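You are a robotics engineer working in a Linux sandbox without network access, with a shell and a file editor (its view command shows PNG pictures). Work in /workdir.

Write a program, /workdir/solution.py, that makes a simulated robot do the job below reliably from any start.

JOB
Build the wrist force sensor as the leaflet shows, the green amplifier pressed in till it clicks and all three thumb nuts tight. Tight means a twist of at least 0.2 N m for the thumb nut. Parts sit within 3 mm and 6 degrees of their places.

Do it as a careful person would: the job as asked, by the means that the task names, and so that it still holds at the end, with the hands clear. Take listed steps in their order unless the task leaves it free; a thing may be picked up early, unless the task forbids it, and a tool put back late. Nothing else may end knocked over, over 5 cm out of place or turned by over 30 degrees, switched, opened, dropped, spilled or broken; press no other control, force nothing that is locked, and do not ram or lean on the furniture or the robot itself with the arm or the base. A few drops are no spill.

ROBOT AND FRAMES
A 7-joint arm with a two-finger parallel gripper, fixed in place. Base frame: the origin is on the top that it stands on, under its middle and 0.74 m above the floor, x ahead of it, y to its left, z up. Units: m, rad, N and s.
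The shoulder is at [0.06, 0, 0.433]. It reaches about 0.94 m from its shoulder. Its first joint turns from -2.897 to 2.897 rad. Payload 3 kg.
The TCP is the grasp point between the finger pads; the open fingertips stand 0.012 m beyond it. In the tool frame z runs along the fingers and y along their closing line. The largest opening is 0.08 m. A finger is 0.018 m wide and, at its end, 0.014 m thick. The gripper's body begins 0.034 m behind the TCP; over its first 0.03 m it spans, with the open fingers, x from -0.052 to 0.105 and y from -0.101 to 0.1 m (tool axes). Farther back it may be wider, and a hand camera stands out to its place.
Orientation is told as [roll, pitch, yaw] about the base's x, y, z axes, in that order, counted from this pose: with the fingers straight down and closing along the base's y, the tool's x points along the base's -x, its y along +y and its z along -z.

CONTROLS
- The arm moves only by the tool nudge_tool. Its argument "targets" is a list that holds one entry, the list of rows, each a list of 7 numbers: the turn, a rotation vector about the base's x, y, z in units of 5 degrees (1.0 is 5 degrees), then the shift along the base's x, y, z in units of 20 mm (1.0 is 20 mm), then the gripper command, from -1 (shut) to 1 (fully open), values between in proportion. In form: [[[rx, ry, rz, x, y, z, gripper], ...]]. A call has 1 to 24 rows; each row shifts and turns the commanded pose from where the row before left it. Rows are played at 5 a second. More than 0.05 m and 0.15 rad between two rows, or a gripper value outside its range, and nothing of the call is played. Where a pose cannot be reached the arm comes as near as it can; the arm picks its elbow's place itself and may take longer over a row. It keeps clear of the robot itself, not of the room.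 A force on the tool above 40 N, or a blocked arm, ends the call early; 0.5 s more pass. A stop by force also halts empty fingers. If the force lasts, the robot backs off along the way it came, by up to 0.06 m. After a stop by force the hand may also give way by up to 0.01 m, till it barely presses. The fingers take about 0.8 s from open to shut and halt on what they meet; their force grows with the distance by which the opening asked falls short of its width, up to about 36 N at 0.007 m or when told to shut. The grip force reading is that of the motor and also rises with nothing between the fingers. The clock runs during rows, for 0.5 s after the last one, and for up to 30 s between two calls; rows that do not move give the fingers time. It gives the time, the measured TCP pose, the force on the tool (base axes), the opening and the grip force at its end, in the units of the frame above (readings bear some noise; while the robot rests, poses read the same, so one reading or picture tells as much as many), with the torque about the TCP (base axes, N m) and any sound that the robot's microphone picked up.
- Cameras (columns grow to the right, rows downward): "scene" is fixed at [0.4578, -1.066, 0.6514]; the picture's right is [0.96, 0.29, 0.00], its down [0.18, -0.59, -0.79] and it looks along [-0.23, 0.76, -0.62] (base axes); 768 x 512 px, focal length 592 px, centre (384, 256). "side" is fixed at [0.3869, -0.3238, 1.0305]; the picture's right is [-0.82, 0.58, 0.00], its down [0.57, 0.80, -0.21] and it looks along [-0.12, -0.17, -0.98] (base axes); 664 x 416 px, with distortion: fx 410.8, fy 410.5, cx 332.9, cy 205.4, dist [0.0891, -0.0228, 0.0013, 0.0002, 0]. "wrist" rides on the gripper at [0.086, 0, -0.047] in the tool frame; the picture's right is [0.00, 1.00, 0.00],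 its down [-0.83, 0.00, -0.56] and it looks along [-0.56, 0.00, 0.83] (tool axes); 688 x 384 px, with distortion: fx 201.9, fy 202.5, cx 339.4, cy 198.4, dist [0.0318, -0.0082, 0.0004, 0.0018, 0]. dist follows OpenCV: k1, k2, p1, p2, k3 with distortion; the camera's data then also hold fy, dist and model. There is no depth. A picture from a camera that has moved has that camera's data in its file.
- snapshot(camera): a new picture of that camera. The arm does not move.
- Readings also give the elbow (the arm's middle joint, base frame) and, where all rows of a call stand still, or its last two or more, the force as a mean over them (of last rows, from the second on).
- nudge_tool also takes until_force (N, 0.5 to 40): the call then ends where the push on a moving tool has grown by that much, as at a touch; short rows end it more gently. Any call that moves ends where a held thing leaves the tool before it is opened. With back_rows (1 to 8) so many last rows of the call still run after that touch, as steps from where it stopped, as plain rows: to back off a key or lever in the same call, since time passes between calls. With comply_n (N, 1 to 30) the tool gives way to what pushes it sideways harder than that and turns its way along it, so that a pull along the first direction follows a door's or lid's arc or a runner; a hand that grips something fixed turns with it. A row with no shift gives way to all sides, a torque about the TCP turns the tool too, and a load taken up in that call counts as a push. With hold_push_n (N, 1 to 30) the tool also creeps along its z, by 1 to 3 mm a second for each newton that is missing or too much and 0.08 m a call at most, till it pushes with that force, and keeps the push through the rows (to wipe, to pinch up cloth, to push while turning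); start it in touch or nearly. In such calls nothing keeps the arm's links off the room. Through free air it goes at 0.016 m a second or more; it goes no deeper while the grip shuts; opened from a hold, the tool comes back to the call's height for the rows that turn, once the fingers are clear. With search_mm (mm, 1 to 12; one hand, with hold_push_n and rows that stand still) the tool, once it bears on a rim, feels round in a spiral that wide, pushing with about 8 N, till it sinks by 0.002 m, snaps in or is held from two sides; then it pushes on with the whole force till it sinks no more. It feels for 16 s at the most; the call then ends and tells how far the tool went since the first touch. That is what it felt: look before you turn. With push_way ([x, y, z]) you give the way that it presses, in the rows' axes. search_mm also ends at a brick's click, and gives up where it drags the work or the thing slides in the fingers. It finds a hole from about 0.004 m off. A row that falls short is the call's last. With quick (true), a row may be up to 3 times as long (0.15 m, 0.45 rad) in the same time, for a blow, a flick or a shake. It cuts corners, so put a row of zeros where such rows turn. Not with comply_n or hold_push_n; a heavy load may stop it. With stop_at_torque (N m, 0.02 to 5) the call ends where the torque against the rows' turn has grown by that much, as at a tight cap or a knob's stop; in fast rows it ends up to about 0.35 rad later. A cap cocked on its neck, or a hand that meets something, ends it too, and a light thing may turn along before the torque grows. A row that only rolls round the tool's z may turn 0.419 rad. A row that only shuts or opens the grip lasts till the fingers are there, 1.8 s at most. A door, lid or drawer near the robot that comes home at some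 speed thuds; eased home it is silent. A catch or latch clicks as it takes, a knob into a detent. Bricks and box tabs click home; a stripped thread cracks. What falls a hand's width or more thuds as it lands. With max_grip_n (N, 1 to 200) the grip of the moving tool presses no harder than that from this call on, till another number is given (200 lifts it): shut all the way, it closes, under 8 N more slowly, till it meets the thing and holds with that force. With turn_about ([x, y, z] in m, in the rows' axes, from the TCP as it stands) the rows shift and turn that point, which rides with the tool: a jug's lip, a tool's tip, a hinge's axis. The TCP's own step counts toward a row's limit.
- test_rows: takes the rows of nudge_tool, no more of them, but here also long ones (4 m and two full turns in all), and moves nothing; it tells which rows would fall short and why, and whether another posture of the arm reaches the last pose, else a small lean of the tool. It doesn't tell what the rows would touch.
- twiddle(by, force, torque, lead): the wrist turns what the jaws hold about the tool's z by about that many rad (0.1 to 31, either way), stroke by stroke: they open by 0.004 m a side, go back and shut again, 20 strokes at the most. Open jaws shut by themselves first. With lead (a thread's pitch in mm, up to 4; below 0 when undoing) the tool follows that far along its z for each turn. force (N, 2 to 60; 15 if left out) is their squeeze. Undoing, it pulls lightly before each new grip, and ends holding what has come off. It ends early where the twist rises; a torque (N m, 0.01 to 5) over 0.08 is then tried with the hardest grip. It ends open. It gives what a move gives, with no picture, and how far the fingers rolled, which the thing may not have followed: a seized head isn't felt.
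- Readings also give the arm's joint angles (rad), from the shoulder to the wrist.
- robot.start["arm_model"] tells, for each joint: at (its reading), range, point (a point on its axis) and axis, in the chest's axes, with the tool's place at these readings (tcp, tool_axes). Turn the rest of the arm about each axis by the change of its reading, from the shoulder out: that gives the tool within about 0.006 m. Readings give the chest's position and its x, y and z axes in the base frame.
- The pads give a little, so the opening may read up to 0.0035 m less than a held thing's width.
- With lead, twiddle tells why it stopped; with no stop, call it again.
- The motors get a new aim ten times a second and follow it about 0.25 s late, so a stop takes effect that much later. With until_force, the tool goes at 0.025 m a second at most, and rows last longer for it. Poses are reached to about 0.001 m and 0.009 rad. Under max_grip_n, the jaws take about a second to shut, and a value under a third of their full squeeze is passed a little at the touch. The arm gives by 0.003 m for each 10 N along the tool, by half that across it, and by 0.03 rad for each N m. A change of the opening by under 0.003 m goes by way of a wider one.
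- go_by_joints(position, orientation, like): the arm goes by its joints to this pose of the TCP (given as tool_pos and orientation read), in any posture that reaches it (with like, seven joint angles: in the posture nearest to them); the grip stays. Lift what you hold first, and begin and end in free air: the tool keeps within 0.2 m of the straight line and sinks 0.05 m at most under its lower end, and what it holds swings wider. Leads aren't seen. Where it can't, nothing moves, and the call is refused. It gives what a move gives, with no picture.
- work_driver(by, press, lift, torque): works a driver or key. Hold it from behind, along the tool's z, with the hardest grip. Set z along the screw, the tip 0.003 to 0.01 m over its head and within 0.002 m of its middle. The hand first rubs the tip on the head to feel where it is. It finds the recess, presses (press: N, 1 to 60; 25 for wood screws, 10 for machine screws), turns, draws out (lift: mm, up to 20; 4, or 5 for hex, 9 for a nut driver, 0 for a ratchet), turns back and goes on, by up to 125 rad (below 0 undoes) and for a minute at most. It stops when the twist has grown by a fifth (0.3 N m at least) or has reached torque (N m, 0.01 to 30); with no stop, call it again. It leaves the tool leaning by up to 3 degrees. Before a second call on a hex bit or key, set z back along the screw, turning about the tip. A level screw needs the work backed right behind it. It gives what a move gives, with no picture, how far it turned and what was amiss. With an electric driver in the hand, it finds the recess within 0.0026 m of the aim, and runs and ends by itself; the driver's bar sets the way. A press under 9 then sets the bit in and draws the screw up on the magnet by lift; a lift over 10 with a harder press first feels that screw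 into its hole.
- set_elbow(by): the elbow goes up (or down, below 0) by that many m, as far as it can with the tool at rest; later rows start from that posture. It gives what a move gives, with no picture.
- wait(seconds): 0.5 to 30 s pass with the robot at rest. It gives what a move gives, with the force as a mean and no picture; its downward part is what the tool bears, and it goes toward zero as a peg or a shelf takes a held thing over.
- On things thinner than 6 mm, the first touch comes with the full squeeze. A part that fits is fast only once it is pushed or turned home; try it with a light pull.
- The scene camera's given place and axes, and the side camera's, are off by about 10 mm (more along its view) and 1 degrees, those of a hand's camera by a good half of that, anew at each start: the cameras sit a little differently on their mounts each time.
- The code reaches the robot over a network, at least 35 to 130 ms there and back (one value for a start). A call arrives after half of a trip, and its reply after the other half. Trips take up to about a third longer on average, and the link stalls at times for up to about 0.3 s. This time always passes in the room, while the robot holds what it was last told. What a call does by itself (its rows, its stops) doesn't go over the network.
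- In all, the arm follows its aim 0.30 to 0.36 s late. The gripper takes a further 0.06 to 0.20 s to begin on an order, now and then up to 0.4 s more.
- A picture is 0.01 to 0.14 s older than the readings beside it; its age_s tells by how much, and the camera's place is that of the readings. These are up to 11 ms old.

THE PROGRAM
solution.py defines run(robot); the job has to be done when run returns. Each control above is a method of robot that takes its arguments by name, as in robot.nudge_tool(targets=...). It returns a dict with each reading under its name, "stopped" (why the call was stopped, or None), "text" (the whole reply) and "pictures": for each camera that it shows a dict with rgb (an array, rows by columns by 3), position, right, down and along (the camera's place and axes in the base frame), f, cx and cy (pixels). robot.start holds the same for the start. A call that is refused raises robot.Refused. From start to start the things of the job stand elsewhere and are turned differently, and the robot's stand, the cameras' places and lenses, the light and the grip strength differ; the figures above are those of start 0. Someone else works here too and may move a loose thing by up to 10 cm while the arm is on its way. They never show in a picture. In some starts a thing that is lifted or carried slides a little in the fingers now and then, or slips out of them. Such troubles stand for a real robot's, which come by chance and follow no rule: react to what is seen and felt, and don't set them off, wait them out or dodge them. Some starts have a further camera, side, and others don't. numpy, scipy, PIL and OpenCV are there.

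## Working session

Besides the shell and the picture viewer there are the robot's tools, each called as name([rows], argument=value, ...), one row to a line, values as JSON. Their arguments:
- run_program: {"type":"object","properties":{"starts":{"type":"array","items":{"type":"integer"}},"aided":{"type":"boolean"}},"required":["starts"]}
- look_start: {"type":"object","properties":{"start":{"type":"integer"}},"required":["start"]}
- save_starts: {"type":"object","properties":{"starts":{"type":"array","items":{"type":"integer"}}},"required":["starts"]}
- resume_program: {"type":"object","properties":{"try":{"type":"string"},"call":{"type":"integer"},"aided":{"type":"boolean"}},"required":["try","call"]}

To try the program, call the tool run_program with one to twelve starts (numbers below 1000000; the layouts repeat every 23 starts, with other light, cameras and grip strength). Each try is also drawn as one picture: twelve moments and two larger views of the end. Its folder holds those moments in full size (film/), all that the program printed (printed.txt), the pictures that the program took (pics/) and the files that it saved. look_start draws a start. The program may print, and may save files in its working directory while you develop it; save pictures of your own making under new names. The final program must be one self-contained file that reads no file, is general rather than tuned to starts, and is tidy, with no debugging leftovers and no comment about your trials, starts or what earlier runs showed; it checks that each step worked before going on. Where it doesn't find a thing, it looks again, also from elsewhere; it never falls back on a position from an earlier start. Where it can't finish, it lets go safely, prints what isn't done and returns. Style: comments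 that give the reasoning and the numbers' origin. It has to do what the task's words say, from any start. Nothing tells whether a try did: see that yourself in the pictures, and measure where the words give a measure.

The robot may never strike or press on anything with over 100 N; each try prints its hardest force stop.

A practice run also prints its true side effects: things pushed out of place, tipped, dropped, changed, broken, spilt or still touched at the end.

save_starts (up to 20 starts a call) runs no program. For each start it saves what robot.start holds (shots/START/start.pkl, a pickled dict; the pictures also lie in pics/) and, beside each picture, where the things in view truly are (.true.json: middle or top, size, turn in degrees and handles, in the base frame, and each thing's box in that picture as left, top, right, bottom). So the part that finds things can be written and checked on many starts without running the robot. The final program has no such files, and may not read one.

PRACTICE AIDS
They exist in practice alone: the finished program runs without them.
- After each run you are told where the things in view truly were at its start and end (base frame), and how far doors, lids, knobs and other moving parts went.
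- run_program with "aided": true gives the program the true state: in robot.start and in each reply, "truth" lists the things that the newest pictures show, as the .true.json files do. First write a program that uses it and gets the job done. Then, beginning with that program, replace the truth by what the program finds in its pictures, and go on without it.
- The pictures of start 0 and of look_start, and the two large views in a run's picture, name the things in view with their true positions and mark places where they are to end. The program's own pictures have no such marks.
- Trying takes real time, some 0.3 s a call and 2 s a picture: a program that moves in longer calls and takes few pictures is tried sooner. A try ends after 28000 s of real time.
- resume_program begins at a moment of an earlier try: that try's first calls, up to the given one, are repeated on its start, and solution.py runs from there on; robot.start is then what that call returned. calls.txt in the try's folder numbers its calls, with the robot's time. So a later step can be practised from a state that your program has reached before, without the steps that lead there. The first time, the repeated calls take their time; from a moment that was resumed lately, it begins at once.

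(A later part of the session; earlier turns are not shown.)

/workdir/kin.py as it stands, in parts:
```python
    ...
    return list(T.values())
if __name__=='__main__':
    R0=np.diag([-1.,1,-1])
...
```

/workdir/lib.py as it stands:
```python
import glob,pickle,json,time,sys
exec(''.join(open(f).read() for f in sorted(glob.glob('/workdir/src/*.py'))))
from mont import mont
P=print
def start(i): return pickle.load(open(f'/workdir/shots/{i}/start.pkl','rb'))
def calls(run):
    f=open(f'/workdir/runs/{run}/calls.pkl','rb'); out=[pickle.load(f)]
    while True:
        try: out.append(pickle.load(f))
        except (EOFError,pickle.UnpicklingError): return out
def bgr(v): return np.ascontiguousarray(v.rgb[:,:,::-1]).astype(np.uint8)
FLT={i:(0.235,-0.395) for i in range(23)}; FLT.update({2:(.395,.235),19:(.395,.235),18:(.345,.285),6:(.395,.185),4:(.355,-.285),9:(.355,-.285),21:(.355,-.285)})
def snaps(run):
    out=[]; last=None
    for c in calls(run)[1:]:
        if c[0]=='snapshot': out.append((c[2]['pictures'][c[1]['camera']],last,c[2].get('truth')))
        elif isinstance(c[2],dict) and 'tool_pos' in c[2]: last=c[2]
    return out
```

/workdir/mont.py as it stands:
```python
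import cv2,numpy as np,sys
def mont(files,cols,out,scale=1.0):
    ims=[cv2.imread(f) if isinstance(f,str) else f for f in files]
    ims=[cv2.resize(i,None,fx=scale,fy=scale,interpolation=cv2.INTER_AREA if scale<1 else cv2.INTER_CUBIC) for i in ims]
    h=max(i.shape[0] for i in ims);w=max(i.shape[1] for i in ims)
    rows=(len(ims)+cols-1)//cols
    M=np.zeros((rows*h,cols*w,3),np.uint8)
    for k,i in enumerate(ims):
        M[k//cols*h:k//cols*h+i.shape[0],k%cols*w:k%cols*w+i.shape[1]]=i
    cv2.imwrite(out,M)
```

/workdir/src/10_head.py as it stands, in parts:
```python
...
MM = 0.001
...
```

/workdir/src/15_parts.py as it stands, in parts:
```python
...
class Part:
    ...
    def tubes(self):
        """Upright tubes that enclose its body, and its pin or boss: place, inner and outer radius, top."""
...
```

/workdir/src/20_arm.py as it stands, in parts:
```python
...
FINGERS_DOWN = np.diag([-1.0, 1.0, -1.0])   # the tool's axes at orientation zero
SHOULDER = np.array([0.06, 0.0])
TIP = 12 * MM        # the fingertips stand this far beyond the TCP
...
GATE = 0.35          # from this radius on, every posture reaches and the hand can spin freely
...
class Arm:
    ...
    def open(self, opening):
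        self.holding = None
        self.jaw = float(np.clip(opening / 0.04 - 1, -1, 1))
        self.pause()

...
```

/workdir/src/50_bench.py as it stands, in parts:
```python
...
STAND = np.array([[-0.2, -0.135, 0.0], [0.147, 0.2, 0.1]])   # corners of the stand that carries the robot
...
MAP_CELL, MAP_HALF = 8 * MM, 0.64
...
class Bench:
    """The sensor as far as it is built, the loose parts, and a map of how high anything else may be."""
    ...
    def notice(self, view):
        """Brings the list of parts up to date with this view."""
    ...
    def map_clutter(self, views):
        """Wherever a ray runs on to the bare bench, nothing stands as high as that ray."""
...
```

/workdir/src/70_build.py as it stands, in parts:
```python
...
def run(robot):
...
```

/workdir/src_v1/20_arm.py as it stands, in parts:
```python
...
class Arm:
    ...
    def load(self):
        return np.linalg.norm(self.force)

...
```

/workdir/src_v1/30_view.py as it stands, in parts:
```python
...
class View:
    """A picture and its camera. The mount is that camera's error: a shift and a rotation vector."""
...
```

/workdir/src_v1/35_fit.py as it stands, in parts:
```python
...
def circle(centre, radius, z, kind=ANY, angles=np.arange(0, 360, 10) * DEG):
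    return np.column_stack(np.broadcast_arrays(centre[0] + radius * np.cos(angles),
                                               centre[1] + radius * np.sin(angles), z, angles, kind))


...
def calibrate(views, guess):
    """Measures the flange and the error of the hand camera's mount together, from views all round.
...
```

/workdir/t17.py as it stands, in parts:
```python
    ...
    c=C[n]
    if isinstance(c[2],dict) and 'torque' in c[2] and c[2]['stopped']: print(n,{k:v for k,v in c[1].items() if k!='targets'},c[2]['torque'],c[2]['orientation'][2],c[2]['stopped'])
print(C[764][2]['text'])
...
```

View /workdir/runs/017_start1/film.png

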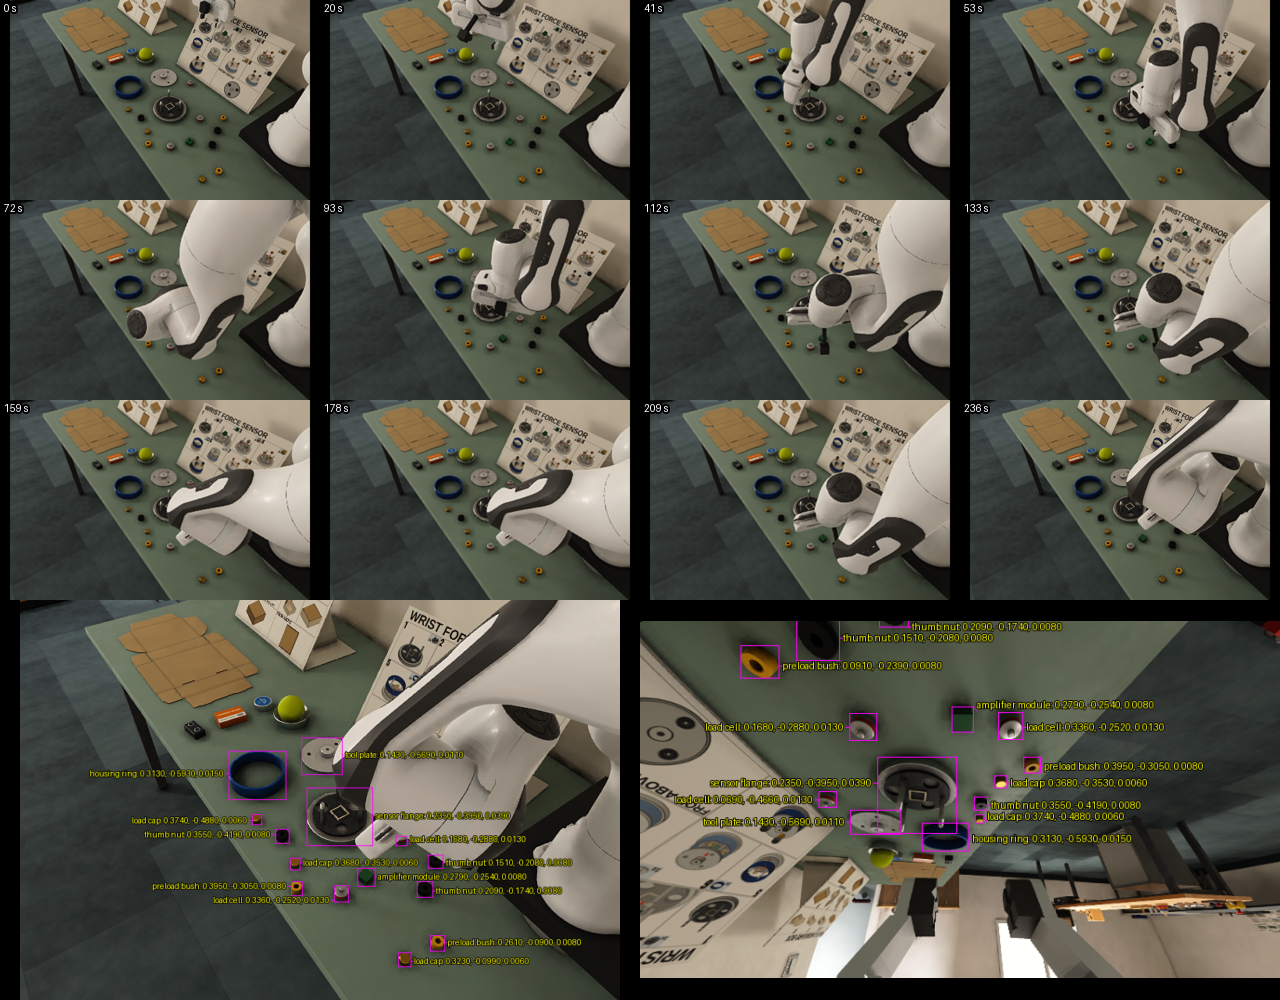

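```bash
cd /workdir; sed -n 37,92p runs/017_start1/out.txt | cut -c1-230; sed -n 205,222p runs/017_start4/out.txt | cut -c1-400
```

```text
RES ---- step amplifier 0 tumble
RES plan amplifier [ 266.9 -231.     8. ] 0 [0. 0.] 0.031 0.4 [-0.8  0.2 -0.   2.8 -0.   0.1 -0.8]
 #34 nudge 46.8 (56) [271.5, -378.9, 105.6] [0.0, -0.2, 113.8] F [-0.02, 0.23, 0.0] w 31.0 q [-1.1, 0.4, 0.0, 2.6, 0.0, 0.1, -3.0] 
 #35 nudge 47.8 (57) [272.3, -376.8, 135.4] [0.0, -0.2, 113.7] F [-0.1, -0.1, 1.4] w 31.0 q [-1.1, 0.3, 0.0, 2.6, -0.0, 0.2, -3.0] 
 #36 go_by 51.7 (61) [293.0, -260.6, 134.9] [-0.1, -0.2, 0.3] F [0.1, -0.1, -0.1] w 31.0 q [-0.8, 0.2, 0.0, 2.8, 0.0, 0.1, -0.9] 
 #37 nudge 52.9 (61) [268.2, -231.3, 94.5] [-0.1, -0.1, -0.2] F [-1.5, 0.1, -0.3] w 31.0 q [-0.8, 0.4, 0.0, 2.9, 0.0, -0.2, -0.8] 
 #38 wait 54.0 (63) [267.5, -231.2, 94.5] [0.0, -0.1, -0.2] F [0.21, -0.1, 0.15] w 31.0 q [-0.8, 0.4, 0.0, 2.9, 0.0, -0.2, -0.8] 
 #39 snap wrist
 #40 nudge 55.2 (66) [267.5, -231.2, 94.4] [0.0, -0.1, -0.2] F [0.22, -0.07, 0.09] w 31.0 q [-0.8, 0.4, 0.0, 2.9, 0.0, -0.2, -0.8] 
 #41 nudge 56.6 (67) [266.6, -230.6, 94.4] [-0.1, -0.1, 18.3] F [0.5, -0.6, 0.1] w 31.0 q [-0.8, 0.4, -0.1, 2.9, -0.1, -0.2, -1.1] 
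 #42 nudge 60.3 (69) [266.2, -230.7, 21.5] [0.0, 0.0, 18.4] F [0.0, 0.2, 0.3] w 31.0 q [-0.8, 0.7, -0.1, 2.8, -0.1, -0.3, -1.0] 
 #43 nudge 61.9 (71) [266.1, -230.6, 21.3] [0.0, 0.0, 18.4] F [0.0, 0.03, 0.05] w 21.6 q [-0.8, 0.7, -0.1, 2.8, -0.1, -0.3, -1.0] 
RES grip amplifier 21.6 21.0 12.7
 #44 nudge 64.2 (73) [267.0, -231.4, 57.3] [0.0, 0.0, 18.4] F [-0.3, 0.0, -0.3] w 21.6 q [-0.8, 0.6, -0.1, 2.8, -0.1, -0.3, -1.0] 
 #45 nudge 65.2 (75) [264.9, -257.7, 55.7] [0.0, 0.0, 11.2] F [-0.3, -0.4, -0.4] w 21.6 q [-0.9, 0.6, -0.0, 2.8, -0.1, -0.2, -1.0] 
 #46 nudge 66.4 (76) [263.1, -258.4, 100.1] [0.1, 0.1, 11.2] F [-0.1, 1.1, 0.1] w 21.6 q [-0.9, 0.4, -0.0, 2.9, -0.1, -0.1, -1.0] 
 #47 nudge 68.5 (79) [262.8, -257.4, 99.3] [-0.3, 49.9, 10.7] F [-0.2, 0.6, 0.1] w 21.0 q [0.1, 0.7, -0.6, 2.5, -0.3, 0.8, -0.5] 
 #48 nudge 70.0 (80) [262.8, -257.3, 99.1] [-0.2, 49.9, 10.8] F [-0.18, 0.2, -0.09] w 33.1 q [0.1, 0.7, -0.6, 2.5, -0.3, 0.8, -0.5] 
 #49 nudge 72.2 (81) [262.8, -257.3, 99.0] [-0.2, 49.9, 10.8] F [-0.14, 0.09, -0.05] w 0.7 q [0.1, 0.7, -0.6, 2.5, -0.3, 0.8, -0.5] 
RES DROPPED amplifier [ 263. -257.   99.] 72.2
 #50 nudge 73.4 (83) [262.7, -257.3, 99.0] [-0.2, 49.9, 10.8] F [-0.12, 0.01, -0.15] w 7.3 q [0.1, 0.7, -0.6, 2.5, -0.3, 0.8, -0.5] 
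 #51 nudge 74.9 (84) [262.9, -257.8, 150.1] [-0.2, 49.8, 10.8] F [0.5, 0.6, -0.2] w 7.3 q [0.2, 0.5, -0.7, 2.5, -0.3, 0.9, -0.5] 
 #52 nudge 75.8 (85) [275.5, -273.6, 151.3] [-0.1, 49.9, 10.8] F [-0.4, 0.0, 0.0] w 7.3 q [0.1, 0.5, -0.7, 2.5, -0.3, 0.9, -0.5] 
 #53 go_by 79.5 (87) [287.5, -289.3, 149.7] [0.0, 0.2, -142.0] F [0.2, -0.6, 0.2] w 7.3 q [-0.9, 0.2, 0.0, 2.8, -0.0, 0.1, 1.6] 
 #54 go_by 80.4 (88) [287.6, -289.4, 134.9] [0.0, 0.2, -141.9] F [0.5, 0.1, -0.4] w 7.3 q [-0.9, 0.3, 0.0, 2.8, -0.0, 0.1, 1.6] 
 #55 nudge 81.5 (89) [287.3, -288.2, 105.7] [-0.1, 0.2, -141.9] F [-1.0, -0.1, 0.3] w 7.3 q [-0.9, 0.4, 0.0, 2.8, 0.0, 0.0, 1.6] 
 #56 wait 82.5 (90) [287.3, -288.3, 106.0] [0.0, 0.2, -141.9] F [-0.14, 0.13, -0.14] w 7.3 q [-0.9, 0.4, 0.0, 2.8, 0.0, 0.0, 1.6] 
 #57 snap wrist
 #58 nudge 83.7 (93) [287.7, -288.6, 134.7] [0.0, 0.2, -141.9] F [0.4, 0.3, -1.1] w 7.3 q [-0.9, 0.3, 0.0, 2.8, 0.0, 0.1, 1.6] 
 #59 go_by 86.7 (95) [241.8, -299.6, 135.0] [0.1, -0.2, -51.9] F [-1.4, 0.1, 0.2] w 7.3 q [-1.0, 0.2, 0.0, 2.8, 0.0, 0.1, -0.1] 
 #60 nudge 87.8 (96) [242.1, -299.6, 104.8] [0.1, -0.1, -52.0] F [-0.3, -0.2, 0.0] w 7.3 q [-1.0, 0.4, 0.0, 2.8, 0.0, -0.0, -0.1] 
 #61 wait 88.8 (97) [241.5, -299.5, 104.8] [0.1, -0.1, -52.0] F [-0.2, -0.06, 0.19] w 7.3 q [-1.0, 0.4, 0.0, 2.8, 0.0, -0.0, -0.1] 
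 #62 snap wrist
 #63 nudge 90.0 (100) [241.4, -299.3, 133.9] [0.1, -0.2, -52.0] F [0.1, -0.1, -0.3] w 7.3 q [-1.0, 0.2, 0.0, 2.8, 0.0, 0.1, -0.1] 
 #64 go_by 92.8 (101) [276.8, -275.4, 135.1] [-0.1, 0.0, 38.4] F [-0.5, 0.4, 0.3] w 7.3 q [-0.9, 0.2, 0.0, 2.8, 0.0, 0.1, -1.6] 
 #65 nudge 93.8 (103) [275.9, -275.0, 104.6] [-0.1, -0.1, 38.3] F [0.4, -0.6, -0.3] w 7.3 q [-0.9, 0.4, 0.0, 2.8, -0.0, -0.0, -1.6] 
 #66 wait 94.9 (103) [275.7, -274.8, 104.8] [-0.1, -0.1, 38.3] F [-0.09, -0.16, 0.06] w 7.3 q [-0.9, 0.4, 0.0, 2.8, -0.0, -0.0, -1.6] 
 #67 snap wrist
 #68 nudge 96.0 (106) [277.3, -275.5, 134.0] [-0.1, -0.1, 38.3] F [0.3, 0.3, -0.5] w 7.3 q [-0.9, 0.2, 0.0, 2.8, -0.0, 0.1, -1.6] 
 #69 go_by 98.8 (107) [307.9, -247.0, 135.4] [-0.1, 0.0, 128.2] F [-0.4, 1.2, 1.0] w 7.3 q [-0.8, 0.2, 0.0, 2.8, -0.1, 0.1, -3.0] 
 #70 nudge 99.8 (109) [307.9, -245.9, 104.2] [-0.1, 0.0, 128.1] F [-0.2, -1.1, 0.5] w 7.3 q [-0.8, 0.4, -0.0, 2.8, -0.1, -0.0, -2.9] 
 #71 wait 100.8 (109) [308.0, -245.7, 103.7] [-0.1, 0.0, 128.1] F [-0.27, 0.38, 0.12] w 7.3 q [-0.8, 0.4, -0.0, 2.8, -0.1, -0.0, -2.9] 
 #72 snap wrist
RES locate amplifier [('fier', [279.4, -254.2, 8.1], 180, 0.69)]
RES truth [0.279, -0.254, 0.008] tilt 180 yaw -169.0 found [ 0.2794 -0.2542  0.0081] 180
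RES plan amplifier [ 279.4 -254.2    8.1] 180 [-79. -25.] 0.0311 19.33 [ 0.7  0.7 -0.9  2.7  2.6  0.2 -1.2]
 #73 nudge 103.9 (114) [308.0, -245.7, 103.6] [-0.1, 0.0, 128.1] F [0.18, -0.12, -0.26] w 31.5 q [-0.8, 0.4, -0.0, 2.8, -0.1, -0.0, -2.9] 
 #74 nudge 104.9 (116) [307.4, -246.7, 134.7] [-0.1, 0.0, 128.1] F [-0.8, 0.1, -0.1] w 31.5 q [-0.8, 0.2, 0.0, 2.8, -0.1, 0.1, -2.9] 
 #75 go_by 112.1 (121) [305.6, -249.6, 135.2] [-0.2, -25.0, -122.3] F [0.7, -0.3, -1.1] w 31.5 q [0.5, 0.5, -1.0, 2.8, 0.0, 0.0, 1.7] 
 #76 go_by 114.1 (123) [295.3, -237.5, 135.2] [-4.8, -22.7, -108.3] F [-0.4, 0.3, 0.0] w 31.5 q [0.6, 0.6, -0.8, 2.8, 0.9, 0.0, 0.9] 
 #77 go_by 116.3 (125) [283.4, -226.8, 135.1] [-3.5, -20.0, -94.0] F [-0.2, -0.1, -0.3] w 31.5 q [0.7, 0.7, -0.9, 2.8, 1.8, 0.2, -0.2] 
 #78 go_by 118.5 (127) [272.0, -214.7, 135.3] [0.1, -25.0, -79.1] F [-0.8, 0.1, -0.5] w 31.5 q [0.8, 0.7, -0.9, 2.7, 2.5, 0.2, -1.2] 
 #79 nudge 120.9 (129) [272.6, -215.1, 121.0] [0.4, -25.0, -79.6] F [-0.6, -0.3, -0.2] w 31.5 q [0.7, 0.7, -0.9, 2.7, 2.6, 0.2, -1.2] STOP the upper arm leant on something, up to 65 N hardest press of base, trunk or arm so far: 65
RES plan amplifier [ 279.4 -254.2    8.1] 180 [-79. -25.] 0.0311 18.93 [ 0.7  0.7 -0.9  2.7  2.6  0.2 -1.2]
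 #80 nudge 122.0 (130) [272.4, -215.2, 121.0] [0.4, -24.9, -79.7] F [-0.22, -0.04, -0.13] w 31.5 q [0.7, 0.7, -0.9, 2.7, 2.6, 0.2, -1.2]  hardest press of base, trunk or arm so far: 65 N
 #81 nudge 122.9 (130) [272.5, -215.1, 134.1] [0.4, -24.9, -79.7] F [-0.5, -0.4, -0.6] w 31.5 q [0.7, 0.7, -0.9, 2.7, 2.6, 0.2, -1.2]  hardest press of base, trunk or arm so far: 65 N
RES way (22, [56, 56, 56, 56, 56, 56, 56, 56, 56, 56, 56, 56, 56, 56, 56, 60, 78, 96, 104, 104, 96, 78])
 #177 nudge 319.5 (332) [353.6, -285.3, 77.4] [-0.1, 0.1, -90.0] F [-0.4, 0.0, -0.2] w 21.4 q [-0.7, 0.5, -0.0, 2.6, 0.1, 0.0, 0.7] 
 #178 nudge 321.4 (334) [353.1, -286.3, 49.2] [-0.2, 0.1, -90.1] F [-0.2, -0.1, -0.4] w 21.4 q [-0.8, 0.6, 0.0, 2.5, 0.1, -0.0, 0.7] 
 #179 nudge 322.6 (335) [354.5, -286.4, 49.2] [-0.2, 0.1, -90.1] F [-0.4, 0.1, 0.0] w 21.4 q [-0.7, 0.6, 0.0, 2.5, 0.1, -0.0, 0.7] 
 #180 nudge 323.9 (337) [354.8, -286.2, 47.8] [-0.2, 0.0, -90.1] F [0.4, -0.3, 1.3] w 21.4 q [-0.7, 0.6, 0.0, 2.5, 0.1, -0.0, 0.7] STOP
RES down amplifier [ 0.27 -0.2   5.4 ] [ 0.4 -0.3  1.3] False
 #181 nudge 325.1 (339) [355.2, -285.4, 47.9] [-0.2, 0.0, -90.1] F [-0.14, -0.39, 0.84] w 21.1 q [-0.7, 0.6, 0.0, 2.5, 0.1, -0.0, 0.7] 
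 #182 nudge 342.4 (361) [354.8, -287.2, 47.3] [0.2, 0.2, -93.0] F [-0.85, -0.39, 7.87] w 21.2 q [-0.8, 0.6, 0.0, 2.5, 0.2, -0.0, 0.7]  the tool went since the first touch: [-0.0008, -0.0017, 0.0]
RES search amplifier [ 0.27 -1.2   4.9 ] [-0.85 -0.39  7.87] False
 #183 nudge 343.6 (363) [353.5, -286.9, 54.0] [0.2, 0.2, -93.1] F [-0.4, -0.1, -0.6] w 21.2 q [-0.8, 0.6, 0.0, 2.6, 0.2, -0.0, 0.7] 
RES way (31, [68, 86, 104, 104, 86, 68, 56, 56, 56, 56, 56, 56, 56, 56, 56, 56, 56, 56, 56, 56, 56, 56, 56, 56, 56, 56, 56, 56, 56, 56, 56])
 #184 nudge 345.8 (366) [372.1, -344.6, 90.0] [-0.4, 0.2, -93.0] F [-0.6, -0.2, -0.2] w 21.2 q [-0.7, 0.5, -0.1, 2.4, 0.2, 0.2, 0.7] STOP stopped in row 7: the force on the tool passed its limit at 40 N (the readings are from after the stop); the commanded pose is now the measured one
RES high way
 #185 nudge 346.8 (368) [371.6, -344.7, 94.6] [-0.4, 0.2, -93.0] F [-1.3, -0.3, -0.3] w 21.2 q [-0.7, 0.5, -0.1, 2.4, 0.2, 0.2, 0.7] 
 #186 nudge 348.8 (370) [370.7, -343.8, 235.5] [-0.5, 0.2, -93.0] F [0.9, 0.4, 0.0] w 21.2 q [-0.7, 0.1, -0.2, 2.5, 0.0, 0.5, 0.8] 
 #187 go_by 351.6 (373) [666.1, -126.3, 235.2] [-0.1, 0.1, -93.2] F [0.2, 0.2, -0.3] w 21.0 q [-0.2, 0.5, -0.0, 2.0, 0.0, 0.7, 1.4] 
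 #188 go_by 353.9 (375) [666.6, -125.7, 134.8] [-0.2, 0.1, -93.2] F [0.1, 0.1, 0.1] w 21.1 q [-0.2, 0.7, -0.0, 1.9, 0.0, 0.5, 1.4] 
RES put down [ 666. -126.   20.] [-93.   0.]
```

```bash
cd /workdir; cat > t18.py <<'E'
from lib import *
def survey(run):
    S=snaps(run)[:8]
    views=[]
    for p,last,t in S:
        axes=Rotation.from_euler('xyz',last['orientation']).as_matrix()@FINGERS_DOWN
        views.append(View(p,np.zeros(6),np.array(last['tool_pos'])+axes@(11*MM,0,TIP+2*MM)))
    i=int(run.split('start')[1])%23
    c,yaw,m=calibrate(views,np.array(FLT[i]))
    b=Bench(c,yaw)
    for v in views: b.notice(v)
    b.map_clutter(views)
    return b,views
def draw(b):
    im=cv2.applyColorMap((b.clutter/0.3*255).astype(np.uint8),cv2.COLORMAP_JET); im[b.clutter<0.002]=(60,90,60)
    k=3; im=cv2.resize(im,None,fx=k,fy=k,interpolation=cv2.INTER_NEAREST)
    px=lambda xy:tuple(int(v) for v in ((np.array(xy[:2])-b.grid[0,0,:2])/MAP_CELL+0.5)*k)
    for xy,_,r,_ in b.tubes(): cv2.circle(im,px(xy),max(1,int(r/MAP_CELL*k)),(255,255,255),1)
    cv2.rectangle(im,px(STAND[0]),px(STAND[1]),(0,0,0),1); cv2.circle(im,px(SHOULDER),int(GATE/MAP_CELL*k),(0,0,0),1)
    return im[::-1].copy()
if __name__=='__main__':
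    ims=[]
    for s in (0,9,19,4,14,3):
        b,views=survey(f'017_start{s}'); im=draw(b); cv2.putText(im,str(s),(5,20),0,0.7,(255,255,255),2); ims.append(im)
    cv2.imwrite('v/cl.png',np.vstack([np.hstack(ims[:3]),np.hstack(ims[3:])]))
E
python t18.py
```

```text
(no output)
```

View /workdir/v/cl.png

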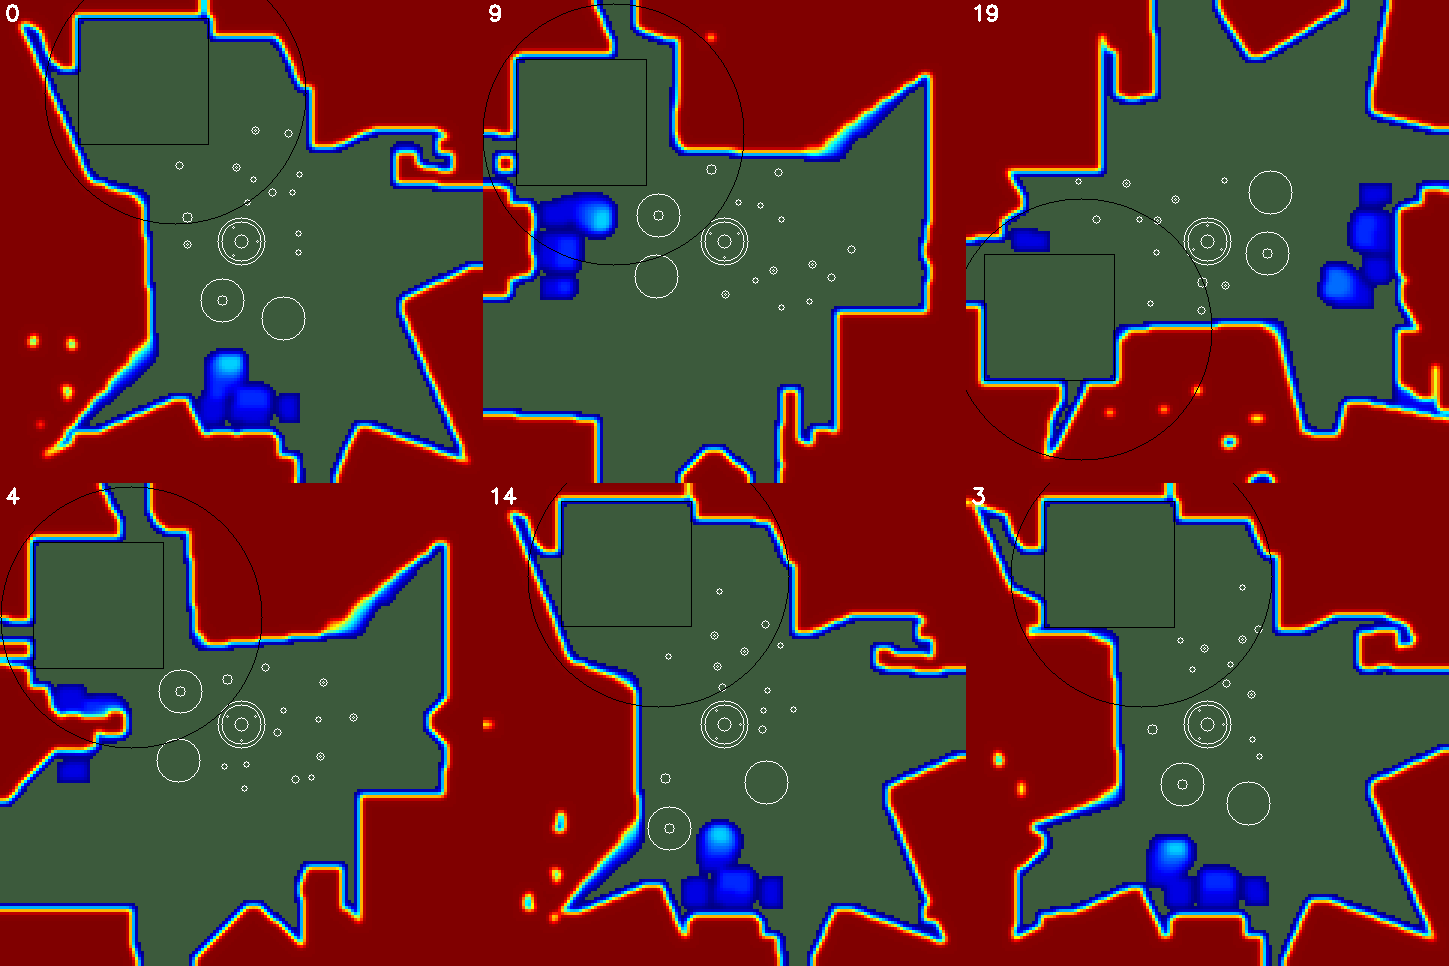

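```bash
cd /workdir; ls shots/0 shots/0/pics; python - <<'E'
import json,glob
for i in (0,9,19,18,6,2):
    names={}
    for f in glob.glob(f'shots/{i}/pics/*.true.json'):
        T=json.load(open(f)); T=T['things'] if isinstance(T,dict) else T
        for t in T:
            if not any(k in t['name'] for k in ('load','nut','bush','ring','plate','ampl')): names[t['name']]={k:v for k,v in t.items() if k not in('name','box')}
    print(i)
    for k,v in names.items(): print('  ',k,v)
E
```

```text
shots/0:
pics
start.pkl

shots/0/pics:
000_scene.json
000_scene.png
000_scene.true.json
000_side.json
000_side.png
000_side.true.json
000_wrist.json
000_wrist.png
000_wrist.true.json
0
   sensor flange {'centre': [0.235, -0.395, 0.039], 'size': [0.132, 0.132, 0.078], 'yaw': 90.0, 'tilt': 0, 'foot_top_z': [0.0, 0.078]}
9
   force sensor leaflet {'centre': [0.448, 0.054, 0.133], 'size': [0.42, 0.193, 0.265], 'yaw': -2.0, 'tilt': 0, 'foot_top_z': [0.0, 0.265]}
19
   force sensor leaflet {'centre': [0.374, -0.093, 0.133], 'size': [0.42, 0.193, 0.265], 'yaw': -177.0, 'tilt': 0, 'foot_top_z': [0.0, 0.265]}
18
   sensor flange {'centre': [0.345, 0.285, 0.039], 'size': [0.132, 0.132, 0.078], 'yaw': 180.0, 'tilt': 0, 'foot_top_z': [0.0, 0.078]}
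6
   force sensor leaflet {'centre': [0.479, -0.155, 0.133], 'size': [0.42, 0.193, 0.265], 'yaw': 167.0, 'tilt': 0, 'foot_top_z': [0.0, 0.265]}
2
   sensor flange {'centre': [0.395, 0.235, 0.039], 'size': [0.132, 0.132, 0.078], 'yaw': 180.0, 'tilt': 0, 'foot_top_z': [0.0, 0.078]}
```

```bash
cd /workdir; python - <<'E'
import cv2,numpy as np,glob
ims=[]
for i in (0,9,19,18,6,3):
    f=glob.glob(f'shots/{i}/pics/*scene.png')[0]; im=cv2.resize(cv2.imread(f),(600,400)); cv2.putText(im,str(i),(5,25),0,0.9,(0,255,255),2); ims.append(im)
cv2.imwrite('v/sc.png',np.vstack([np.hstack(ims[:3]),np.hstack(ims[3:])]))
E
```

```text
(no output)
```

View /workdir/v/sc.png

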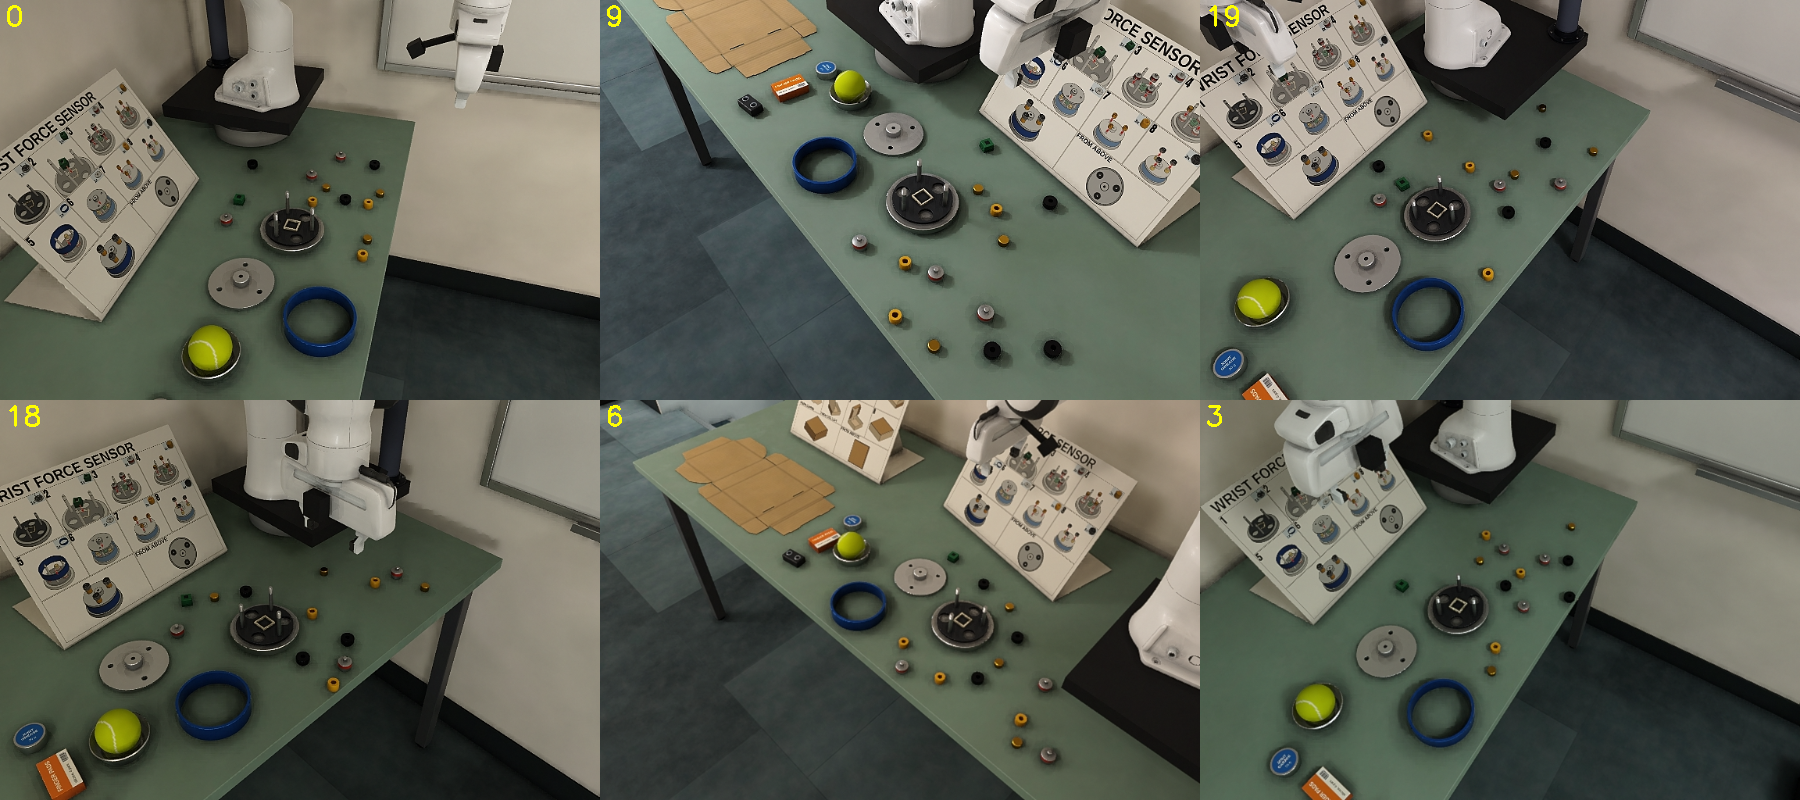

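```bash
cd /workdir; cat slipstat.py | head -40; python slipstat.py 2>&1 | tail -60 | cut -c1-200
```

```text
import sys,re,glob,numpy as np
for f in sorted(glob.glob(f'/workdir/runs/{sys.argv[1]}_*/out.txt')):
    L=[l.strip() for l in open(f) if l.startswith('RES')]; n=0; ref={}
    print('==',f.split('/')[-2])
    for l in L:
        if 'DROP' in l or 'LANDED' in l or 'moved' in l or 'unseen' in l: print('  ',n,l[4:]); continue
        m=re.search(r'rel \[(.*?)\] tilt (\S+) yaw (\S+) w (\S+) ff (\S+)',l); v=np.array(m[1].split(),float)
        if 'gripped' in l: prev=(v,float(m[2]),float(m[3]))
        else:
            n+=1
            if np.abs(v-prev[0]).max()>1.6 or abs(float(m[2])-prev[1])>2 or abs(float(m[3])-prev[2])>4: print('  ',n,prev,l[4:120])
    print('   picks',n)
Traceback (most recent call last):
  File "/workdir/slipstat.py", line 2, in <module>
    for f in sorted(glob.glob(f'/workdir/runs/{sys.argv[1]}_*/out.txt')):
                                               ~~~~~~~~^^^
IndexError: list index out of range
```

```bash
cd /workdir; for s in 14 3; do echo == $s; grep -n "RES\|STOP .*force\|STOP .*lean\|REFUSED" runs/017_start$s/out.txt | grep -v "RES way\|RES grip\|RES twist" | cut -c1-200 | head -75; done
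```

```text
== 14
1:RES start 14
35:RES flange [ 234.81 -395.01] -0.026542003479813496 [-7.6  2.5  0.1 -0.4  6.4 10.1]
36:RES parts 15 [('cell', [209.0, -157.0]), (' cap', [223.0, -41.0]), ('late', [88.0, -673.0]), ('ring', [346.0, -550.0]), ('cell', [287.0, -200.0]), ('bush', [385.0, -184.0]), (' nut', [343.0, -129.0
37:RES ---- step amplifier 0 low
38:RES plan amplifier [  78.1 -539.2    8. ] 0 [180.   0.] 0.031 0.71 [-1.5  0.5 -0.   2.2  0.   0.4  1.6]
56:RES DROPPED amplifier [ 150. -476.   54.] 83.4
80:RES locate amplifier [('fier', [149.8, -475.8, 8.1], 1, 0.88)]
81:RES truth [0.15, -0.476, 0.008] tilt 0 yaw 68.0 found [ 0.1498 -0.4758  0.0081] 1
82:RES plan amplifier [ 149.8 -475.8    8.1] 1 [-22.   0.] 0.031 0.44 [-1.4  0.4 -0.   2.4  0.   0.3 -1. ]
99:RES down amplifier [-0.29  0.32  0.2 ] [ 0.8 -1.3 -0.6] True
104:RES shows amplifier 0.58
105:RES fitted amplifier 0 148.6
106:RES ---- step load cell 0 sensor
107:RES plan load cell [ 216.1 -240.2    8. ] 0 [60.  0.] 0.018 0.4 [-0.7  0.4 -0.5  2.6 -2.4 -0.3  0.3]
128:RES DROPPED load cell [ 262. -349.   66.] 182.2
144:RES locate load cell [('cell', [262.2, -348.4, 30.2], 0, 0.61), ('cell', [488.3, -222.5, 12.7], 90, 0.09), ('cell', [485.7, -200.6, 14.0], 106, 0.05), ('cell', [253.0, -368.0, 63.2], 0, -0.48)]
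145:RES truth [0.262, -0.348, 0.035] tilt 0 yaw 70.0 found [ 0.2622 -0.3484  0.0302] 0
146:RES plan load cell [ 262.2 -348.4   30.2] 0 [58.  0.] 0.018 0.63 [-1.   0.3 -0.   2.7  0.   0.2 -2.1]
157:RES put down [  83. -443.   30.] [58.  0.]
185:RES locate load cell [('cell', [83.4, -443.7, 8.2], 1, 0.76), ('cell', [-148.0, -383.4, 14.4], 125, -0.07)]
186:RES truth [0.083, -0.443, 0.013] tilt 0 yaw 70.0 found [ 0.0834 -0.4437  0.0082] 1
187:RES plan load cell [  83.4 -443.7    8.2] 1 [159.   0.] 0.018 0.57 [-1.5  0.4  0.   2.6  0.   0.2  2. ]
207:RES down load cell [-0.23 -0.3   0.1 ] [ 1.  -0.2  0.4] True
212:RES shows load cell 0.78
213:RES fitted load cell 0 322.0
214:RES ---- step load cell 1 low
215:RES plan load cell [ 287.3 -199.9    8. ] 0 [180.   0.] 0.018 0.4 [-0.4  0.4 -0.5  2.5 -2.4 -0.3 -1.5]
237:RES DROPPED load cell [ 172. -320.   66.] 366.9
253:RES locate load cell []
270:RES locate load cell []
283:RES locate load cell []
302:RES locate load cell [('cell', [170.8, -318.8, 9.0], 5, 0.59)]
317:RES locate load cell []
338:RES locate load cell [('cell', [-283.6, -503.9, 8.2], 1, -0.27), ('cell', [-269.9, -434.0, 8.1], 0, -0.1), ('cell', [-304.2, -279.4, 12.5], 24, -0.15), ('cell', [-168.4, -539.4, 8.0], 0, -0.32)]
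345: #302 go_by 516.7 (528) [424.0, 139.8, 347.4] [0.2, -0.2, -25.6] F [-0.4, 0.7, 0.8] w 8.0 q [0.4, -0.4, -0.0, 2.7, -0.0, 0.8, 0.8] STOP the forearm leant on something, up to 20 N stopped: the forc
355:RES locate load cell []
357: #313 go_by 535.6 (542) [-209.2, -194.3, 326.2] [-4.1, -6.1, 47.4] F [2.7, -1.5, 0.3] w 8.0 q [-2.4, -0.4, -0.1, 2.8, -0.0, 0.9, -3.3] STOP stopped: the force on the tool passed its limit at 43 N 
358: #314 nudge 536.8 (543) [-209.8, -198.4, 332.1] [-3.6, -6.0, 47.5] F [-0.1, -0.4, -0.3] w 8.0 q [-2.3, -0.5, -0.2, 2.8, -0.1, 0.9, -3.3] STOP stopped in row 2: the force on the tool passed its lim
359: #315 nudge 537.9 (544) [-209.2, -199.8, 333.5] [-4.1, -6.2, 47.4] F [0.7, 0.9, 0.1] w 8.0 q [-2.3, -0.5, -0.2, 2.8, -0.1, 0.9, -3.3] STOP stopped in row 1: the force on the tool passed its limit 
360: #316 nudge 539.0 (545) [-209.8, -200.7, 335.2] [-3.7, -6.0, 47.5] F [-0.7, -0.1, 0.5] w 8.0 q [-2.3, -0.5, -0.2, 2.8, -0.1, 0.9, -3.3] STOP stopped in row 1: the force on the tool passed its limi
362: #318 go_by 541.1 (546) [-211.0, -208.4, 337.6] [-3.0, -5.0, 47.6] F [0.5, -0.3, 0.6] w 8.0 q [-2.3, -0.5, -0.2, 2.8, -0.1, 0.9, -3.3] STOP stopped: the force on the tool passed its limit at 40 N 
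374:RES locate load cell []
395:RES locate load cell [('cell', [795.2, -243.1, 8.3], 1, -0.07), ('cell', [808.7, -100.3, 12.6], 90, -0.08), ('cell', [780.2, -179.8, 8.1], 0, -0.52), ('cell', [806.0, -139.3, 14.5], 133, -0.15)]
416:RES locate load cell [('cell', [-241.6, -403.9, 8.0], 0, -0.58), ('cell', [-183.2, -570.8, 8.1], 0, -0.06), ('cell', [-169.2, -418.4, 8.0], 0, -0.14)]
418: #371 go_by 629.0 (632) [720.1, 129.5, 346.0] [-1.3, 1.3, -76.7] F [-0.4, 1.1, 1.4] w 8.0 q [0.2, 0.5, 0.0, 1.6, 0.0, 1.1, 1.5] STOP the forearm leant on something, up to 23 N stopped: the force o
419: #372 go_by 630.3 (634) [715.6, 130.7, 346.1] [-0.9, 1.5, -70.7] F [0.2, -0.4, 0.3] w 8.0 q [0.2, 0.5, 0.0, 1.7, 0.0, 1.1, 1.4] STOP the forearm leant on something, up to 27 N stopped: the arm was
420: #373 go_by 631.7 (635) [711.3, 130.9, 347.0] [-0.8, 1.5, -64.7] F [0.2, -0.3, -0.7] w 8.0 q [0.2, 0.4, 0.0, 1.7, 0.0, 1.0, 1.3] STOP the forearm leant on something, up to 13 N stopped: the arm wa
425:RES locate load cell []
427: #379 go_by 646.0 (645) [-196.1, -338.8, 317.4] [42.6, -16.2, 17.9] F [0.6, 0.5, 1.3] w 8.0 q [-1.8, 0.2, -0.2, 2.1, -0.3, 1.5, -2.4] STOP stopped: the force on the tool passed its limit at 119 N 
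429: #381 go_by 648.3 (647) [-194.0, -344.3, 335.6] [40.4, -13.6, 15.9] F [0.6, -0.8, -0.1] w 8.0 q [-1.8, 0.2, -0.2, 2.1, -0.3, 1.5, -2.3] STOP stopped: the force on the tool passed its limit at 59 N
431: #383 go_by 650.8 (649) [-191.6, -356.6, 333.6] [40.0, -6.3, 8.7] F [2.7, -0.3, -1.1] w 8.0 q [-1.8, 0.2, -0.2, 2.1, -0.3, 1.5, -2.1] STOP stopped: the force on the tool passed its limit at 47 N (
433: #385 go_by 653.3 (651) [-194.0, -369.0, 336.3] [40.2, 3.0, 0.5] F [2.5, 0.3, 2.1] w 8.0 q [-1.8, 0.2, -0.3, 2.1, -0.3, 1.5, -1.9] STOP stopped: the force on the tool passed its limit at 78 N (the
== 3
1:RES start 3
35:RES flange [ 235.27 -394.41] 0.05793987851280616 [ -0.7   4.8  11.4 -14.3  -3.6   2.8]
36:RES parts 14 [('cell', [328.0, -167.0]), (' cap', [329.0, -29.0]), (' nut', [372.0, -140.0]), ('bush', [297.0, -234.0]), ('late', [168.0, -555.0]), ('cell', [227.0, -191.0]), (' cap', [375.0, -481.
37:RES plan amplifier [  89.5 -407.2    8. ] 0 [180.   0.] 0.031 0.71 [-1.5  0.3  0.   2.7  0.   0.2  1.6]
59:RES down amplifier [-0.16 -0.29  0.  ] [ 2.3 -0.7 -0.7] True
64:RES shows amplifier 0.62
65:RES fitted amplifier 0 88.7
66:RES plan load cell [ 352.3 -313.4    8. ] 0 [75.  0.] 0.018 0.43 [-0.8  0.3  0.   2.6  0.   0.2 -2.1]
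82:RES down load cell [-0.26  0.14  0.3 ] [-0.5  0.7 -0.2] True
87:RES shows load cell 0.68
88:RES fitted load cell 0 118.1
89:RES plan load cell [ 226.9 -190.8    8. ] 0 [180.   0.] 0.018 0.4 [-1.1  0.3  0.4  2.7  2.4 -0.2  0.1]
115:RES down load cell [ 0.21 -1.15 -0.  ] [-0.2  0.7  0.3] True
120:RES shows load cell 0.8
121:RES fitted load cell 1 166.7
122:RES plan load cell [ 328.5 -166.6    8. ] 0 [315.   0.] 0.018 0.43 [-0.6  0.2  0.   2.8  0.   0.1  0.2]
142:RES down load cell [ 0.16 -0.6   5.3 ] [-0.3  0.1  0.4] True
145:RES search load cell [ 0.26 -0.3  -0.9 ] [-2.01  1.16  5.69] True
150:RES shows load cell 0.61
151:RES fitted load cell 2 207.0
152:RES plan load cap [ 195.3 -250.4    5.8] 0 [60.  0.] 0.028 0.4 [-0.8  0.4 -0.5  2.6 -2.4 -0.3  0.2]
168: #138 go_by_joints REFUSED it found no way there; nothing moved
173:RES down load cap [ 0.12 -0.15  0.2 ] [0.4 0.5 0.9] True
178:RES shows load cap 0.88
179:RES fitted load cap 0 244.6
180:RES plan load cap [ 375.  -481.     5.8] 0 [195.   0.] 0.028 0.43 [-1.   0.6  0.   2.1  0.   0.5  1.9]
197:RES down load cap [ 0.41 -0.35  0.6 ] [-0.5 -0.5 -0.5] True
202:RES shows load cap 0.98
203:RES fitted load cap 1 278.2
204:RES plan load cap [329.2 -28.9   5.8] 0 [330.   0.] 0.028 0.45 [-0.4  0.4  0.5  2.6  2.4 -0.2 -1.9]
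224: #182 go_by_joints REFUSED it found no way there; nothing moved
227:RES high way
238:RES down load cap [-0.36 -1.08  0.4 ] [ 0.3  0.4 -0.1] True
243:RES shows load cap 0.87
244:RES fitted load cap 2 344.3
245:RES plan housing ring [ 344.9 -605.1   15. ] 0 [0. 0.] 0.0143 0.4 [-1.2  0.9  0.   1.4  0.   0.8 -1.2]
265:RES down housing ring [-0.35 -0.26 -0.13] [-0.4  0.  -1.5] True
270:RES shows housing ring 0.35
271:RES fitted housing ring 0 379.0
272:RES plan tool plate [ 167.9 -555.     3.5] 0 [0. 0.] 0.0394 0.4 [-1.4  0.6  0.   2.1  0.   0.4 -1.4]
288:RES in hand [-0.7  0.2] [-0.2  0. ] 0.74
291:RES down tool plate [-0.92 -0.59  0.7 ] [ 0.1  0.7 -2.3] True
296:RES shows tool plate 0.94
297:RES fitted tool plate 0 408.4
298:RES plan preload bush [ 355.1 -434.     7.4] 0 [120.   0.] 0.03 0.61 [-1.   0.5  0.   2.3  0.   0.4 -3.1]
319:RES down preload bush [ 0.01 -0.93  0.3 ] [-0.1  1.6  3.3] True
324:RES shows preload bush 0.31
325:RES fitted preload bush 0 445.8
326:RES plan preload bush [ 298.1 -234.1    7.4] 0 [120.   0.] 0.03 0.4 [-0.8  0.2  0.   2.8  0.   0.1 -2.9]
346:RES down preload bush [-0.21  0.65  0.4 ] [ 0.4 -2.5  1.5] True
351:RES shows preload bush 0.44
352:RES fitted preload bush 1 479.9
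353:RES plan preload bush [ 163.9 -171.8    7.4] 0 [345.  40.] 0.03 6.46 [-0.5  0.4 -0.2  2.4 -0.2  1.  -0.3]
367:RES put down [  79. -368.   20.] [30. 40.]
395:RES locate preload bush [('bush', [75.1, -371.6, 7.4], 0, 0.66), ('bush', [-172.8, -370.1, 12.2], 126, -0.09)]
396:RES truth [0.075, -0.372, 0.008] tilt 0 yaw 77.0 found [ 0.0751 -0.3716  0.0074] 0
397:RES plan preload bush [  75.1 -371.6    7.4] 0 [206.   0.] 0.03 0.46 [-1.5  0.3  0.   2.8  0.   0.1  1.2]
415:RES down preload bush [ 0.05 -0.36  0.2 ] [-0.4  1.3  3.4] True
420:RES shows preload bush 0.45
421:RES fitted preload bush 2 596.9
422:RES plan thumb nut [ 287.7 -284.5    8. ] 0 [285.   0.] 0.036 0.53 [-0.9  0.3  0.   2.8  0.   0.1  0.4]
439:RES down thumb nut [ 0.4  -0.43  0.6 ] [-0.2 -0.8  0.2] True
634: #531 nudge 914.9 (1251) [300.2, -396.9, 95.9] [0.5, -0.2, 126.7] F [0.0, 0.3, 1.9] w 0.0 q [-1.6, 0.6, 0.4, 2.4, -0.9, 0.3, -2.6] STOP stopped in row 5: the force on the tool passed its limit at 
635:RES high way
638:RES put down [ 347. -506.   17.] [127.   0.]
655:RES recentre [1.16 0.07 0.52] 0.39
676:RES locate thumb nut [(' nut', [277.9, -393.6, 75.8], 2, 0.93), (' nut', [148.1, -302.7, 9.9], 171, 0.99), (' nut', [198.3, -338.3, 36.9], 180, -0.25), (' nut', [446.4, -424.4, 8.1], 180, 0.21)]
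698:RES locate thumb nut [(' nut', [188.3, -346.7, 8.3], 178, 0.07), (' nut', [174.3, -366.8, 8.4], 180, -0.07), (' nut', [171.4, -374.8, 8.2], 179, -0.12), (' nut', [197.4, -341.4, 8.1], 180, -0.05)]
713:RES locate thumb nut [(' nut', [277.8, -394.7, 76.9], 0, 0.6), (' nut', [453.8, -467.5, 8.0], 180, 0.02), (' nut', [277.5, -391.5, 73.4], 21, 0.64), (' nut', [444.9, -591.0, 9.5], 10, -0.19)]
727:RES locate thumb nut [(' nut', [278.3, -394.3, 75.7], 2, 0.73), (' nut', [424.7, -237.3, 8.1], 0, 0.72), (' nut', [284.7, -371.8, 48.7], 72, -0.22), (' nut', [274.6, -406.8, 61.1], 58, -0.14)]
728:RES truth [0.278, -0.395, 0.076] tilt 0 yaw -116.0 found [ 0.2783 -0.3943  0.0757] 2
729:RES plan thumb nut [ 278.3 -394.3   75.7] 2 [3. 0.] 0.036 0.92 [-1.1  0.4  0.   2.5  0.   0.2 -1.1]
1003: #865 nudge 1430.0 (2326) [308.8, -397.1, 95.7] [1.4, -0.4, 126.2] F [7.1, -1.2, 6.9] w 0.0 q [-1.5, 0.6, 0.4, 2.4, -0.8, 0.3, -2.6] STOP stopped in row 5: the force on the tool passed its limit 
1004:RES high way
1007:RES put down [ 347. -507.   18.] [126.   0.]
```

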